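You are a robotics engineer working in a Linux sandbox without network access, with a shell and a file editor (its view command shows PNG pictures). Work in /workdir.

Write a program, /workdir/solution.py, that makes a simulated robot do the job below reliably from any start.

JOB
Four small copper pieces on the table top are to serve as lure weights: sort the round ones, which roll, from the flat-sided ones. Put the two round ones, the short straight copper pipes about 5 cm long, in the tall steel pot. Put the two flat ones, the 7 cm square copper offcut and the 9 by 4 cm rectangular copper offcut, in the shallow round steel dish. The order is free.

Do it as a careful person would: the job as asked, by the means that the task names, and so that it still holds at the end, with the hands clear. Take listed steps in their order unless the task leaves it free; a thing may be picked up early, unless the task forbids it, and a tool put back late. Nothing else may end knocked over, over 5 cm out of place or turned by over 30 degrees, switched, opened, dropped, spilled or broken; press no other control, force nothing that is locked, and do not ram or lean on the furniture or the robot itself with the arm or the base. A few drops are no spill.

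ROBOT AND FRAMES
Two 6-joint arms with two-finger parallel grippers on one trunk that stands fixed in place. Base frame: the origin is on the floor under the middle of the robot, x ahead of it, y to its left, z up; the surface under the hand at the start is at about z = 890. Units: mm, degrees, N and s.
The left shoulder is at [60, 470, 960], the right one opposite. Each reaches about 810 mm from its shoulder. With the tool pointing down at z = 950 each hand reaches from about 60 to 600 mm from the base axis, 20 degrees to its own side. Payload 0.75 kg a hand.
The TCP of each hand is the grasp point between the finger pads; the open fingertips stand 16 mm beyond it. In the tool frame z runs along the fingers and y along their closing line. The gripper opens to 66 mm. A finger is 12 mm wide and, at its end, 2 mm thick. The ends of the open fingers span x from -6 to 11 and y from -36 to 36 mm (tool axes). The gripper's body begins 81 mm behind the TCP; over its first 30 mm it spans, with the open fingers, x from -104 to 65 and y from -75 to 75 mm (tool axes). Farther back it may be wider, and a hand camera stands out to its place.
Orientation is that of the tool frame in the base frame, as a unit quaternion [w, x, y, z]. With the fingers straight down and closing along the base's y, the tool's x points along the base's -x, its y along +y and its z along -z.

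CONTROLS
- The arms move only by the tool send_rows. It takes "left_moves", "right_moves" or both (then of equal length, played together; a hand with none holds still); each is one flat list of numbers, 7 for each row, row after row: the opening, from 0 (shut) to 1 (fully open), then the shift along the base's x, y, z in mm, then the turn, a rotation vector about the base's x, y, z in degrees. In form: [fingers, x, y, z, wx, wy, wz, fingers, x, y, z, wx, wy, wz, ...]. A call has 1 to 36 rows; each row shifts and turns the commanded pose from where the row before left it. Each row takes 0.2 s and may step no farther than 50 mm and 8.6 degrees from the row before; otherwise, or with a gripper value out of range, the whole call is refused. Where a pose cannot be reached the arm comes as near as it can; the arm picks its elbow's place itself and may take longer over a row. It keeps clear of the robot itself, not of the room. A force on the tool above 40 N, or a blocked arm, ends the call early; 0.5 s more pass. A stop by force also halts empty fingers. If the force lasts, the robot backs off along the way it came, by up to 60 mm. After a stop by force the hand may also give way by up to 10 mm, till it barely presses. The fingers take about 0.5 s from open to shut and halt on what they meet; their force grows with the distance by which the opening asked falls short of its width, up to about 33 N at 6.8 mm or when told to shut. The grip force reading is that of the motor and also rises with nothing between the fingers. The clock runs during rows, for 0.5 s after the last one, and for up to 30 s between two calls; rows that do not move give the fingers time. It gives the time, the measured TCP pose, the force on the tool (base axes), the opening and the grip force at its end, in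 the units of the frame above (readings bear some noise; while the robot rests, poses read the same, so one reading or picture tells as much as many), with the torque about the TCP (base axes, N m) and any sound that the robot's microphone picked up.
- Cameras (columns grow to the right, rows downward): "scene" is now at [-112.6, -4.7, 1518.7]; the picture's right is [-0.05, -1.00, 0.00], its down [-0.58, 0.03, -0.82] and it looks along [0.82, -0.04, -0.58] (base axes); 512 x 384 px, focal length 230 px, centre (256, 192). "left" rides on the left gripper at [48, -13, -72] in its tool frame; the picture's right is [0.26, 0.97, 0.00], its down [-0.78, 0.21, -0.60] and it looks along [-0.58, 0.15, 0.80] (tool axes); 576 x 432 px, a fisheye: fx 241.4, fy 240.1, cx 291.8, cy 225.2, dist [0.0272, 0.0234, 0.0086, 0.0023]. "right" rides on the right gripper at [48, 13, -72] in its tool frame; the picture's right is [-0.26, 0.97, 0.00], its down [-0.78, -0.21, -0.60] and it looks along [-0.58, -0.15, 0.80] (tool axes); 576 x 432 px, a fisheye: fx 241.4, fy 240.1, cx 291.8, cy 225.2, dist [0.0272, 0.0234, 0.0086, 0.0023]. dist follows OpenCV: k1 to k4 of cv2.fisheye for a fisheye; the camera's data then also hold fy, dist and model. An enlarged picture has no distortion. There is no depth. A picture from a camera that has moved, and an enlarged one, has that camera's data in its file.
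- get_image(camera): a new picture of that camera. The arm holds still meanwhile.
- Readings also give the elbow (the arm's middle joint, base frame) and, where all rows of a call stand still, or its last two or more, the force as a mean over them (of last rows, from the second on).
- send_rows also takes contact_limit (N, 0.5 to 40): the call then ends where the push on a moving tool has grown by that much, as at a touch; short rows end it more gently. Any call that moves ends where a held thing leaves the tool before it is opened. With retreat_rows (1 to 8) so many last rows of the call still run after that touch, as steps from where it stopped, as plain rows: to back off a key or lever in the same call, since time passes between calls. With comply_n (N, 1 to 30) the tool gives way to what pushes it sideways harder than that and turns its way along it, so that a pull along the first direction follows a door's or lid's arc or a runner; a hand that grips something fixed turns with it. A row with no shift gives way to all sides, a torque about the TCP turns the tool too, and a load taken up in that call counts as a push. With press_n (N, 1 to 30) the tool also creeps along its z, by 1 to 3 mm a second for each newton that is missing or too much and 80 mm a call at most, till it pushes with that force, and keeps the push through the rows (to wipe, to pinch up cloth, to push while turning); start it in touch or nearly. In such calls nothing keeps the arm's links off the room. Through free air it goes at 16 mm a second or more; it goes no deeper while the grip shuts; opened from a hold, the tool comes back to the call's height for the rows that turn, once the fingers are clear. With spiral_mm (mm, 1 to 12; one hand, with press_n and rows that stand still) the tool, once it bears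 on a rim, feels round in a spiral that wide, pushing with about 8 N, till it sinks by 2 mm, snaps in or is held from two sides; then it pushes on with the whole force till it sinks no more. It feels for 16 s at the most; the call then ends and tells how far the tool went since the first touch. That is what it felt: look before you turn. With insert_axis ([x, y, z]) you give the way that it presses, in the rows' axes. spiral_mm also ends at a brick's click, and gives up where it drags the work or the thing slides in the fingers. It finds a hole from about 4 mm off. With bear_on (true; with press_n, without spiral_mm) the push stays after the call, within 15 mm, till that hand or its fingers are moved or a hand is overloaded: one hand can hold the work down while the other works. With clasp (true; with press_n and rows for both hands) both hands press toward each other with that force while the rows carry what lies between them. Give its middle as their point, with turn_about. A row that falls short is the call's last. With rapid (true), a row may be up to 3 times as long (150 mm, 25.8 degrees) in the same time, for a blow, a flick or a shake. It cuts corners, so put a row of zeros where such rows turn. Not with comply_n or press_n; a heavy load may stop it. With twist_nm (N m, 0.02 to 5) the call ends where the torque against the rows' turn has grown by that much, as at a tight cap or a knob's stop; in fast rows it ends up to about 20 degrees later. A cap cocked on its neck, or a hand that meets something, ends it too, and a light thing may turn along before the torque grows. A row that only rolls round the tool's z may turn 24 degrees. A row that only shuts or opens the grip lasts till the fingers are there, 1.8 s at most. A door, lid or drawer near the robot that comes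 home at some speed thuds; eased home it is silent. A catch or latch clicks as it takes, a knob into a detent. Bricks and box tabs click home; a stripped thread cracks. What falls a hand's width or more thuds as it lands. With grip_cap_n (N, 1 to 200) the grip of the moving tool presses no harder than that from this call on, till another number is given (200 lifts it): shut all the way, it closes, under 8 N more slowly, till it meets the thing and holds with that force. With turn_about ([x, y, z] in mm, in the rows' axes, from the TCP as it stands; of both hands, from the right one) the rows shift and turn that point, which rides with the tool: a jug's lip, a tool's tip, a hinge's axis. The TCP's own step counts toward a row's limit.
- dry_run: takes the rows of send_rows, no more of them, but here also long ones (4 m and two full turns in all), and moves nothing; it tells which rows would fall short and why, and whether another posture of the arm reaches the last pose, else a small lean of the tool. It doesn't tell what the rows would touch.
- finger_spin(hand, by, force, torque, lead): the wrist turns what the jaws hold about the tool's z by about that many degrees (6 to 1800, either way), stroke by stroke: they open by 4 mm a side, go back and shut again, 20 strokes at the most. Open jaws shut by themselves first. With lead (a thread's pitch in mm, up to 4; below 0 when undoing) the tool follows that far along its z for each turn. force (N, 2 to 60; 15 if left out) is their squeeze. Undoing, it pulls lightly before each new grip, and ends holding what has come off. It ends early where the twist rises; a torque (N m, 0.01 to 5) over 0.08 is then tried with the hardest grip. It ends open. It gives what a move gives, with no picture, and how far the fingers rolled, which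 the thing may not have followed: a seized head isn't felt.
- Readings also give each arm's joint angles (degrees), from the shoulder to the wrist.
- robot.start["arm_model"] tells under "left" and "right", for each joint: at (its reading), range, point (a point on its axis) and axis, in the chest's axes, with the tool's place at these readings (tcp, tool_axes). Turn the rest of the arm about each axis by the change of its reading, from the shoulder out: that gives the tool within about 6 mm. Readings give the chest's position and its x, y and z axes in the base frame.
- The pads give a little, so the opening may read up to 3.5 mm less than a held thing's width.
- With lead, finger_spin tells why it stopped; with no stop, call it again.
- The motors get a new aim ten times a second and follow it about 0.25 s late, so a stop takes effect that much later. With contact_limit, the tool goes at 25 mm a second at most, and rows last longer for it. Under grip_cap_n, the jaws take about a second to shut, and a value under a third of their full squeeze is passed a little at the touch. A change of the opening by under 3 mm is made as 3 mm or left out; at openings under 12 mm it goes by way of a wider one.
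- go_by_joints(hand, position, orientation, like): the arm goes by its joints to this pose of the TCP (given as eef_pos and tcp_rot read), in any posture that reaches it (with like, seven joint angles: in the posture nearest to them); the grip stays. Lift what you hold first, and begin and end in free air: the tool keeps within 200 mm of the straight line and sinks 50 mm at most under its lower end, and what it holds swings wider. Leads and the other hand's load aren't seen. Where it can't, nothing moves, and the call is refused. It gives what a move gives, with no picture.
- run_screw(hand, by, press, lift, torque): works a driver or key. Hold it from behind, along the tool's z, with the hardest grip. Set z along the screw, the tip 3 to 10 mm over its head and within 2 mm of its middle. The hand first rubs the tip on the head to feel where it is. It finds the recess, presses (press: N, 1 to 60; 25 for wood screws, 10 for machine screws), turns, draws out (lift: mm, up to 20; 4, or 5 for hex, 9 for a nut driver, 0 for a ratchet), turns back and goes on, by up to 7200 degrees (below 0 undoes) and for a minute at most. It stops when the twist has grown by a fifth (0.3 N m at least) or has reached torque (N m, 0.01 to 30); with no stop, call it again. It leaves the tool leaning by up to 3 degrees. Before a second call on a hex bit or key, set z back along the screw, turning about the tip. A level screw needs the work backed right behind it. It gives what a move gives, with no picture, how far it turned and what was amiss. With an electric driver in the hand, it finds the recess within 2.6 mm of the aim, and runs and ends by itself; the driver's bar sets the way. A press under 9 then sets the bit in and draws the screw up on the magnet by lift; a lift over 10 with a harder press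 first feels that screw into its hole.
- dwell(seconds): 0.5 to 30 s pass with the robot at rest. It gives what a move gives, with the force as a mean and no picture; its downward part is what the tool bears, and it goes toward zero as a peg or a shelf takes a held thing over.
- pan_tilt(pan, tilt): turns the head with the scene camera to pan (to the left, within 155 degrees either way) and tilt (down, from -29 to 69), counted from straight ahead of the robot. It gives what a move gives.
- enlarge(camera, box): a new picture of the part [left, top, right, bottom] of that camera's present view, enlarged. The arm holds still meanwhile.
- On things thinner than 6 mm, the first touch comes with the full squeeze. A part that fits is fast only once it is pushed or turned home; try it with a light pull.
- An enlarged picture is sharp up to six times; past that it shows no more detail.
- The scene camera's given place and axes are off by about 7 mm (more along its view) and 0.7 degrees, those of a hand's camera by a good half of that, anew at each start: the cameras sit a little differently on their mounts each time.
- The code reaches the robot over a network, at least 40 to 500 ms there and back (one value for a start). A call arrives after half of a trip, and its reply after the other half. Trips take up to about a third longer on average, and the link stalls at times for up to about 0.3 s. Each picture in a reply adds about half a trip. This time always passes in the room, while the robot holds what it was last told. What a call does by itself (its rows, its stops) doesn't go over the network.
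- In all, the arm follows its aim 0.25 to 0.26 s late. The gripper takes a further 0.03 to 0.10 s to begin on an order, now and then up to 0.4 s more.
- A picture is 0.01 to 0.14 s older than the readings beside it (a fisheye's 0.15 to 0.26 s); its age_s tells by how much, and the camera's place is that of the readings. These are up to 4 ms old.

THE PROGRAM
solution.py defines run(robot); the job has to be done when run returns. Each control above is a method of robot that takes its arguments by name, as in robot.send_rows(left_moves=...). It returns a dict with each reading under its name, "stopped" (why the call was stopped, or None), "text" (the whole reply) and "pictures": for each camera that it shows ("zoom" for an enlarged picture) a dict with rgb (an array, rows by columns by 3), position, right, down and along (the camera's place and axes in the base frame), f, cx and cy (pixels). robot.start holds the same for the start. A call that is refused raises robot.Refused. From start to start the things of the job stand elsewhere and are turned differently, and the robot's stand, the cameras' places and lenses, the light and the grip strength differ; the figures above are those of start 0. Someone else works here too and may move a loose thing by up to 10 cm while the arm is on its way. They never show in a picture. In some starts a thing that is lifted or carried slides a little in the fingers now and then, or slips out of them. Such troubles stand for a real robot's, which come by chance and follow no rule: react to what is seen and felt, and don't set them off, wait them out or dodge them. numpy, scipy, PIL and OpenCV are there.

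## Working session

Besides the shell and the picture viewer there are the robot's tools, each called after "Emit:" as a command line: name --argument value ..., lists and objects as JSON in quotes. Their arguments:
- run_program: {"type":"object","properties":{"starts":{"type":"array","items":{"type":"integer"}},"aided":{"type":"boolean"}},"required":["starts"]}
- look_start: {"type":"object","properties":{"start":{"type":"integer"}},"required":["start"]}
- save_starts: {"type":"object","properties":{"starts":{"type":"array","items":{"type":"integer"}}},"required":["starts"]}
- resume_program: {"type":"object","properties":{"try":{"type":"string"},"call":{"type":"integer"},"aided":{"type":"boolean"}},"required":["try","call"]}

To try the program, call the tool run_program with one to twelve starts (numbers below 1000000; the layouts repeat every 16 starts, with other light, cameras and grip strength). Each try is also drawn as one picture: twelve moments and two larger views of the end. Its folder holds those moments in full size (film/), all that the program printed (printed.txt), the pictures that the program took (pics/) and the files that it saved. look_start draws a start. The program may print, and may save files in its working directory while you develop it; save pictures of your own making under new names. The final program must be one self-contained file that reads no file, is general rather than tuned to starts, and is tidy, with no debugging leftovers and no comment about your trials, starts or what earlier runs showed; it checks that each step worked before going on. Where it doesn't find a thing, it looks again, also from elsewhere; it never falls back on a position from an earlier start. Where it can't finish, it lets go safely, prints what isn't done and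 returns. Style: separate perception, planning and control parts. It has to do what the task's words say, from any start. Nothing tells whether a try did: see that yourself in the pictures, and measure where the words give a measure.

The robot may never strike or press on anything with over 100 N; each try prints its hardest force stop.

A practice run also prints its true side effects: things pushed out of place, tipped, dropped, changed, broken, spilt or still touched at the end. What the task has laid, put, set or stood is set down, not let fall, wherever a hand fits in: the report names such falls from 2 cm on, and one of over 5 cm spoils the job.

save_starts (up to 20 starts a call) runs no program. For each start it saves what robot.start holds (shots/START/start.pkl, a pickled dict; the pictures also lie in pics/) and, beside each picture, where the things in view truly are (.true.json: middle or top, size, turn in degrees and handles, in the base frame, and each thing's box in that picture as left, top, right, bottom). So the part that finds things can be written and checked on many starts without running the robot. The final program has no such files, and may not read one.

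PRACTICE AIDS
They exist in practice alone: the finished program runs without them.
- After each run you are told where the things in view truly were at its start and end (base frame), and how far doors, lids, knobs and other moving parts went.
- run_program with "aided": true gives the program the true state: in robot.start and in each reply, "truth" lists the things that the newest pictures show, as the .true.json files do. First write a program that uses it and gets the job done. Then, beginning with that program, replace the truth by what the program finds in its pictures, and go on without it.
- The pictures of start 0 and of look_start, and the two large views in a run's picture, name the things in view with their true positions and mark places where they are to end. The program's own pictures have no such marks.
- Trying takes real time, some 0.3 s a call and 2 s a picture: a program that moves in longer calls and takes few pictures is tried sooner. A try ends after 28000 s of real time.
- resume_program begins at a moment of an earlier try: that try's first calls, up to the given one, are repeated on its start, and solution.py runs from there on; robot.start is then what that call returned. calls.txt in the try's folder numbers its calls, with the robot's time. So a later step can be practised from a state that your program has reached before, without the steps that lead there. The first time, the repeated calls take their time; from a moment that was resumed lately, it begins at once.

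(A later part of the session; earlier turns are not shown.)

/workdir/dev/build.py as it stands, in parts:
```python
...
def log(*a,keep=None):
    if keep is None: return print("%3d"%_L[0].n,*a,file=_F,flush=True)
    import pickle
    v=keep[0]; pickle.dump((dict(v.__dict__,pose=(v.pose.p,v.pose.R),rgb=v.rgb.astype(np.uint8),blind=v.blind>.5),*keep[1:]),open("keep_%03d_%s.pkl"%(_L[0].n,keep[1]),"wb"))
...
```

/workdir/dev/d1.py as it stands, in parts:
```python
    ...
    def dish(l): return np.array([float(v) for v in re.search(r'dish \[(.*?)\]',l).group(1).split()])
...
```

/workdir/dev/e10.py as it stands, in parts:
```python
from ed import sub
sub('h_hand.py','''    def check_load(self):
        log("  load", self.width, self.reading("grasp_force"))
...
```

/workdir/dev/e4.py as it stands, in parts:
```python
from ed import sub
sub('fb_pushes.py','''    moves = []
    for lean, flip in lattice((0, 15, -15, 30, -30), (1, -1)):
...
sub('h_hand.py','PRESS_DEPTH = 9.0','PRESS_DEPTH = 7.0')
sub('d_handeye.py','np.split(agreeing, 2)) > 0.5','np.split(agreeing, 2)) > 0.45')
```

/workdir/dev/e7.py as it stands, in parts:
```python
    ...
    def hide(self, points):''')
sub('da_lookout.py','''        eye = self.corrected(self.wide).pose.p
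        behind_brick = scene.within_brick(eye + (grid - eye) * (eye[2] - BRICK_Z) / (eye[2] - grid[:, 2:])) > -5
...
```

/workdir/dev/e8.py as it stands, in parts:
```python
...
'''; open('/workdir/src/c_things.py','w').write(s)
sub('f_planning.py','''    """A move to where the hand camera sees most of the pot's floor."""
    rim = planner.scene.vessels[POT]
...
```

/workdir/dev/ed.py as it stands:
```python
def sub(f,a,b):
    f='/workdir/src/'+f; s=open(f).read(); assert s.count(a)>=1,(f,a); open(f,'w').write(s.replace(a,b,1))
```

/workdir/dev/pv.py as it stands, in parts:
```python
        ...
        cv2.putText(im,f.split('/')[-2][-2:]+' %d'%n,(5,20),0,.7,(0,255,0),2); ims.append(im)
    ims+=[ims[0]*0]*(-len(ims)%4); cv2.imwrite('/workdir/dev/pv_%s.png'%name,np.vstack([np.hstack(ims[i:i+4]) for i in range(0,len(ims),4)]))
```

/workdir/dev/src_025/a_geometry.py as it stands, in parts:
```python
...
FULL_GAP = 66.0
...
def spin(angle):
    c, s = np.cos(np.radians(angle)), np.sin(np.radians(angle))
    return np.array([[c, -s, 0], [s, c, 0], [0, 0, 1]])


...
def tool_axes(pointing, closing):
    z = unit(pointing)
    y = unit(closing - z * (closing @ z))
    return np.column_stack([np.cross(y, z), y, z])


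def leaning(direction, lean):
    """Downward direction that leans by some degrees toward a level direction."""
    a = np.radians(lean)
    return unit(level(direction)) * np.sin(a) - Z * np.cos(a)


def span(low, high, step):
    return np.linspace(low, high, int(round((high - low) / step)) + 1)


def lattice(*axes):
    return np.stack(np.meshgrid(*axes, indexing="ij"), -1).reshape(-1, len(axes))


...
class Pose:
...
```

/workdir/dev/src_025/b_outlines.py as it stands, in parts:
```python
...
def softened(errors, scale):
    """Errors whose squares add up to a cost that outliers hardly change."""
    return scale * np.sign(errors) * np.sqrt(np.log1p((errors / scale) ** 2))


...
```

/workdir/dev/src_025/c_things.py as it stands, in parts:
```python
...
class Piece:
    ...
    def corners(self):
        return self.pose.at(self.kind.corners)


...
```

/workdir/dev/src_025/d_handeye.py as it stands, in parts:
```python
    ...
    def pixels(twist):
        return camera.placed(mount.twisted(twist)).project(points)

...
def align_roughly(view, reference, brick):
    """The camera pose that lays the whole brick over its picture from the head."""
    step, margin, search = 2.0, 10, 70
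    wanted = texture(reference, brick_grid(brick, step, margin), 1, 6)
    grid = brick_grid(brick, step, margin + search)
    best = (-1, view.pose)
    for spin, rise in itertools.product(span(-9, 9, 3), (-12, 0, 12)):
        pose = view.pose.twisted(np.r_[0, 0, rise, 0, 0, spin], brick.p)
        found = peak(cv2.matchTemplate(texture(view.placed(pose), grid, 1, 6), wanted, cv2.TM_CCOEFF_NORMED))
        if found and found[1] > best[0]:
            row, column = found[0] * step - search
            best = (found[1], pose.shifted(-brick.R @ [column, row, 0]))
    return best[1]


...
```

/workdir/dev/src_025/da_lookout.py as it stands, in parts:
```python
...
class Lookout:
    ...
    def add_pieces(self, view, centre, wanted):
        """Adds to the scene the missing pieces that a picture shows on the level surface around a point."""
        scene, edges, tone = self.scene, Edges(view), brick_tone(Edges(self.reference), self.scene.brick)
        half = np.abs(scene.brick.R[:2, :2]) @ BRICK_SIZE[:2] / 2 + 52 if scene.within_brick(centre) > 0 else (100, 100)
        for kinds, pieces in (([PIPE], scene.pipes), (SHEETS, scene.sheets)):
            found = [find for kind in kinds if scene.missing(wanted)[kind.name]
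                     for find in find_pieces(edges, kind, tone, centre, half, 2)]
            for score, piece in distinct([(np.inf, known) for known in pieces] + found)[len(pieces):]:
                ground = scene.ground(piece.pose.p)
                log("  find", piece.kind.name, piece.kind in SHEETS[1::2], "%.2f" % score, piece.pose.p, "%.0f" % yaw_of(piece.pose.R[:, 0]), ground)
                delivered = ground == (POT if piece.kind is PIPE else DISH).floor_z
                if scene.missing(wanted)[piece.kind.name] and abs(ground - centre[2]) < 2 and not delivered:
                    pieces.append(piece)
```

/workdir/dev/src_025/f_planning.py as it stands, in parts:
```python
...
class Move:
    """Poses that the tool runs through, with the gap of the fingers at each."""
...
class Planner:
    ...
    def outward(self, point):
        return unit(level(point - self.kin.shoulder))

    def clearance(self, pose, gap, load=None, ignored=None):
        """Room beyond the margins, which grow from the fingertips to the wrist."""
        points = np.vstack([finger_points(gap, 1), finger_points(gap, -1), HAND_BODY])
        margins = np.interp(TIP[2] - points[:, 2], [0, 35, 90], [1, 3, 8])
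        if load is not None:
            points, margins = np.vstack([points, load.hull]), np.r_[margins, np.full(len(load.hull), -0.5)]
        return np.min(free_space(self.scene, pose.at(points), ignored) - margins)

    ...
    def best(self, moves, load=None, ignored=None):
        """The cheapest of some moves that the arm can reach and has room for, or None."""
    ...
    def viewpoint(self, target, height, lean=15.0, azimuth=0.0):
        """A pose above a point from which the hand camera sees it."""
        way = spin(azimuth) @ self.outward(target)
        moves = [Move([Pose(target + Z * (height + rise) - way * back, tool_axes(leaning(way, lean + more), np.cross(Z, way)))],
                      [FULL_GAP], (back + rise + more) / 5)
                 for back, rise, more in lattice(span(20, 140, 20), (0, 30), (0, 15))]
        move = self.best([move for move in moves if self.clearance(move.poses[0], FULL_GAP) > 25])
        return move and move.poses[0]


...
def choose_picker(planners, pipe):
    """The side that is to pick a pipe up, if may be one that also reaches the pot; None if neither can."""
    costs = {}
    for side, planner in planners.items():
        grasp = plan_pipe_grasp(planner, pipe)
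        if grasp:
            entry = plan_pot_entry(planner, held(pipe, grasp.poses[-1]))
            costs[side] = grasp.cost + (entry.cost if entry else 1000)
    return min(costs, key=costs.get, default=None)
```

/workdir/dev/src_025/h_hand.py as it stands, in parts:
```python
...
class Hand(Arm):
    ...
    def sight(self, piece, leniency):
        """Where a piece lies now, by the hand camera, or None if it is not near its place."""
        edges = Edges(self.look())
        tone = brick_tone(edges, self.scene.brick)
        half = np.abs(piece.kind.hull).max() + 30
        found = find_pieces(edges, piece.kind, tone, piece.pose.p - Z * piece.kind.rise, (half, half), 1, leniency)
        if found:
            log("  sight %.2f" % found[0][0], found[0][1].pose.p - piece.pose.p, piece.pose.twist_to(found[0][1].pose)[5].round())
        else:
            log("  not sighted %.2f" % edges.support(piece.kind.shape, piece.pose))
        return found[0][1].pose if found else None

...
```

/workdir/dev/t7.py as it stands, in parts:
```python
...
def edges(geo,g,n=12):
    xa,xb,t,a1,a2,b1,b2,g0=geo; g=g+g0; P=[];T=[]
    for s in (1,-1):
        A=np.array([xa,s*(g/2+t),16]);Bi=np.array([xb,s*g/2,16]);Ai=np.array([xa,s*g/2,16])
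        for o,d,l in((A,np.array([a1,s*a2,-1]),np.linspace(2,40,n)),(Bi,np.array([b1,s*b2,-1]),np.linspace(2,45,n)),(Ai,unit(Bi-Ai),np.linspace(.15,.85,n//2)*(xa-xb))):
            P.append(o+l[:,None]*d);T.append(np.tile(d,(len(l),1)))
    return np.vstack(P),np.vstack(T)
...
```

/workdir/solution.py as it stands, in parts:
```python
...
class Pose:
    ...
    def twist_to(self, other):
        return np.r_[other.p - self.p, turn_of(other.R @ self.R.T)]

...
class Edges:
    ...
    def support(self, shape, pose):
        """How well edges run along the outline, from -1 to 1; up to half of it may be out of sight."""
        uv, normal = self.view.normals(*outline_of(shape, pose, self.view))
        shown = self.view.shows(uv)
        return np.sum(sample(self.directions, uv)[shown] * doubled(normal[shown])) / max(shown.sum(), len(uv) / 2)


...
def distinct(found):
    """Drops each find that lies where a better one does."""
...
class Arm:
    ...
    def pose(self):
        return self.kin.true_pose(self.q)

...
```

```bash
cd /workdir && cat dev/ed.py && cat > src/doc.txt <<'E'
"""Sorts four copper pieces: the two pipes into the tall pot, the two flat offcuts into the shallow dish.

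The head camera finds the firebrick, the vessels and the pieces by their outlines. Each hand camera finds
its own place against the brick's grain, which corrects the soft arm's readings. Pipes are picked from
above and let go as deep in the pot as the hand fits. Sheets are pushed by their rims part way over the
brick's edge, taken by their faces and laid flat in the dish. The scene is surveyed anew before every
step, and a piece counts as sorted only once a camera has seen it in its vessel.
"""
E
python3 - <<'E'
import sys; sys.path.insert(0,'/workdir/dev')
from ed import sub
sub('h_hand.py','''        if found:
            log("  sight %.2f" % found[0][0], found[0][1].pose.p - piece.pose.p, piece.pose.twist_to(found[0][1].pose)[5].round())
        else:
            log("  not sighted %.2f" % edges.support(piece.kind.shape, piece.pose))
''','''        log("  sight", *(("%.2f" % found[0][0], found[0][1].pose.p - piece.pose.p, piece.pose.twist_to(found[0][1].pose)[5].round()) if found else ("none",)))
''')
sub('f_planning.py','if may be one that also reaches the pot; None if neither can.','where possible one that also reaches the pot; None if neither can.')
sub('da_lookout.py','for score, piece in distinct([(np.inf','for _, piece in distinct([(np.inf')
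sub('da_lookout.py','"%.2f" % score, piece.pose.p','"%.2f" % _, piece.pose.p')
E
python3 dev/build.py final && awk 'length>120 {print FNR": "length": "$0}' solution.py; grep -n 'log(' solution.py | grep -v np.log; wc -l solution.py
```

```text
def sub(f,a,b):
    f='/workdir/src/'+f; s=open(f).read(); assert s.count(a)>=1,(f,a); open(f,'w').write(s.replace(a,b,1))
661: 121:         twist = least_squares(lambda t: np.r_[softened(np.sum((pixels(t) - found) * normal, -1), 1) * weight, 2 * t[3:]],
1093: 123:                    for a, b in zip(corners, corners[1:]) for share in np.linspace(0, 1, int(np.abs(b - a).max() / 2) + 3)):
1109: 128:         moves = [Move([Pose(target + Z * (height + rise) - way * back, tool_axes(leaning(way, lean + more), np.cross(Z, way)))],
1411: 121:         """The poses that each push leads through, and what it costs to go that far; infinite where it cannot be done."""
1642: 130: CALIBRATION_VIEWS = ((110, 15, 0), (70, 30, 35), (70, 10, -35), (90, 15, 0), (60, 25, -15), (60, 15, 20))  # height, lean, azimuth
2047 solution.py
```

```bash
cd /workdir && python3 - <<'E'
import sys; sys.path.insert(0,'/workdir/dev')
from ed import sub
sub('d_handeye.py','''        twist = least_squares(lambda t: np.r_[softened(np.sum((pixels(t) - found) * normal, -1), 1) * weight, 2 * t[3:]],
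                              twist).x
''','''
        def misfit(trial):
            return np.r_[softened(np.sum((pixels(trial) - found) * normal, -1), 1) * weight, 2 * trial[3:]]

        twist = least_squares(misfit, twist).x
''')
sub('d_handeye.py','for spin, rise in itertools.product(span(-9, 9, 3), (-12, 0, 12)):','for yaw, rise in lattice(span(-9, 9, 3), (-12, 0, 12)):')
sub('d_handeye.py','np.r_[0, 0, rise, 0, 0, spin]','np.r_[0, 0, rise, 0, 0, yaw]')
sub('f_planning.py','''                   for a, b in zip(corners, corners[1:]) for share in np.linspace(0, 1, int(np.abs(b - a).max() / 2) + 3)):''','''                   for a, b in zip(corners, corners[1:])
                   for share in np.linspace(0, 1, int(np.abs(b - a).max() / 2) + 3)):''')
sub('f_planning.py','''        way = spin(azimuth) @ self.outward(target)
        moves = [Move([Pose(target + Z * (height + rise) - way * back, tool_axes(leaning(way, lean + more), np.cross(Z, way)))],
                      [FULL_GAP], (back + rise + more) / 5)
                 for back, rise, more in lattice(span(20, 140, 20), (0, 30), (0, 15))]
        move = self.best([move for move in moves if self.clearance(move.poses[0], FULL_GAP) > 25])
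''','''        way, moves = spin(azimuth) @ self.outward(target), []
        for back, rise, more in lattice(span(20, 140, 20), (0, 30), (0, 15)):
            pose = Pose(target + Z * (height + rise) - way * back,
                        tool_axes(leaning(way, lean + more), np.cross(Z, way)))
            if self.clearance(pose, FULL_GAP) > 25:
                moves.append(Move([pose], [FULL_GAP], (back + rise + more) / 5))
        move = self.best(moves)
''')
sub('fb_pushes.py','"""The poses that each push leads through, and what it costs to go that far; infinite where it cannot be done."""','"""The poses that each push leads through, and the cost of going that far; infinite where it cannot."""')
sub('h_hand.py','''CALIBRATION_VIEWS = ((110, 15, 0), (70, 30, 35), (70, 10, -35), (90, 15, 0), (60, 25, -15), (60, 15, 20))  # height, lean, azimuth
''','''# A view is given by its height, lean and azimuth.
CALIBRATION_VIEWS = ((110, 15, 0), (70, 30, 35), (70, 10, -35), (90, 15, 0), (60, 25, -15), (60, 15, 20))
''')
E
grep -n itertools src/*.py; for d in runs/01[5-9]_* runs/02[0235]_*; do s=${d##*start}; t=$(grep -h 'Trouble' $d/printed.txt | sort | uniq -c | tr '\n' ';' | cut -c1-170); [ -n "$t" ] && echo "$((s%16)) $d $t"; done | sort -n
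```

```text
src/a_geometry.py:2:import itertools
0 runs/020_start64      12 Trouble: no piece that is left can be found and reached;
0 runs/025_start1600       1 Trouble: the hand does not get to its place;
1 runs/017_start49       1 Trouble: the pot is not where it was;
2 runs/020_start66      12 Trouble: the right hand cannot tell where it is;
4 runs/017_start36       2 Trouble: no piece is to be seen;      1 Trouble: the pot is not where it was;      1 Trouble: the square offcut is not in the hand;
4 runs/020_start68       1 Trouble: the square offcut is not where it was;
5 runs/017_start37       1 Trouble: the pipe is not where it was;      1 Trouble: the pot is not where it was;      1 Trouble: the square offcut is not where it was;
5 runs/020_start69       1 Trouble: the pipe is not where it was;
5 runs/023_start85       1 Trouble: the pipe is not where it was;
6 runs/017_start38       2 Trouble: no piece is to be seen;      1 Trouble: the pot is not where it was;      1 Trouble: the rectangular offcut is not in the hand;
7 runs/018_start55       1 Trouble: the rectangular offcut is not where it was;
8 runs/025_start1608       1 Trouble: the pot is not where it was;
11 runs/018_start59       1 Trouble: the hand does not get to its place;
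11 runs/025_start1611       1 Trouble: the rectangular offcut is not where it was;
12 runs/022_start76       1 Trouble: the rectangular offcut is not where it was;
13 runs/020_start77      10 Trouble: no piece that is left can be found and reached;      1 Trouble: the hand does not get to its place;      1 Trouble: the rectangular offcut seems to lie o
14 runs/022_start78       1 Trouble: the hand does not get to its place;
15 runs/022_start79       1 Trouble: the rectangular offcut is not where it was;
```

```bash
cd /workdir && sed -i '/^import itertools$/d' src/a_geometry.py && python3 dev/build.py final && awk 'length>120' solution.py; grep -h 'TEXT' runs/0{1,2}*/log.txt | sed 's/^ *[0-9]* //' | sed 's/[0-9.]\+/N/g' | cut -c1-160 | sort | uniq -c | sort -rn | head -20; grep -il 'slip\|slid' runs/*/printed.txt runs/*/calls.txt | head; head -30 runs/025_start1608/calls.txt
```

```text
     25 TEXT None | ['heard: thud']
      1 TEXT None | ['heard: thud, thud']
runs/011_start36/printed.txt
1 2.2 s send_rows
2 4.4 s send_rows
3 5.5 s pan_tilt
4 5.6 s get_image
5 6.1 s enlarge
6 6.4 s enlarge
7 6.6 s enlarge
8 13.3 s send_rows
9 13.6 s get_image
10 17.1 s send_rows
11 17.2 s get_image
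12 21.4 s send_rows
13 21.5 s get_image
14 25.3 s send_rows
15 25.4 s get_image
16 27.1 s send_rows
17 29.3 s send_rows
18 30.7 s send_rows
19 32.1 s send_rows
20 33.3 s send_rows
21 35.5 s send_rows
22 38.0 s send_rows
23 41.0 s send_rows
24 41.2 s get_image
25 46.1 s send_rows
26 46.2 s get_image
27 46.7 s enlarge
28 46.9 s enlarge
29 47.2 s enlarge
30 54.7 s send_rows
```

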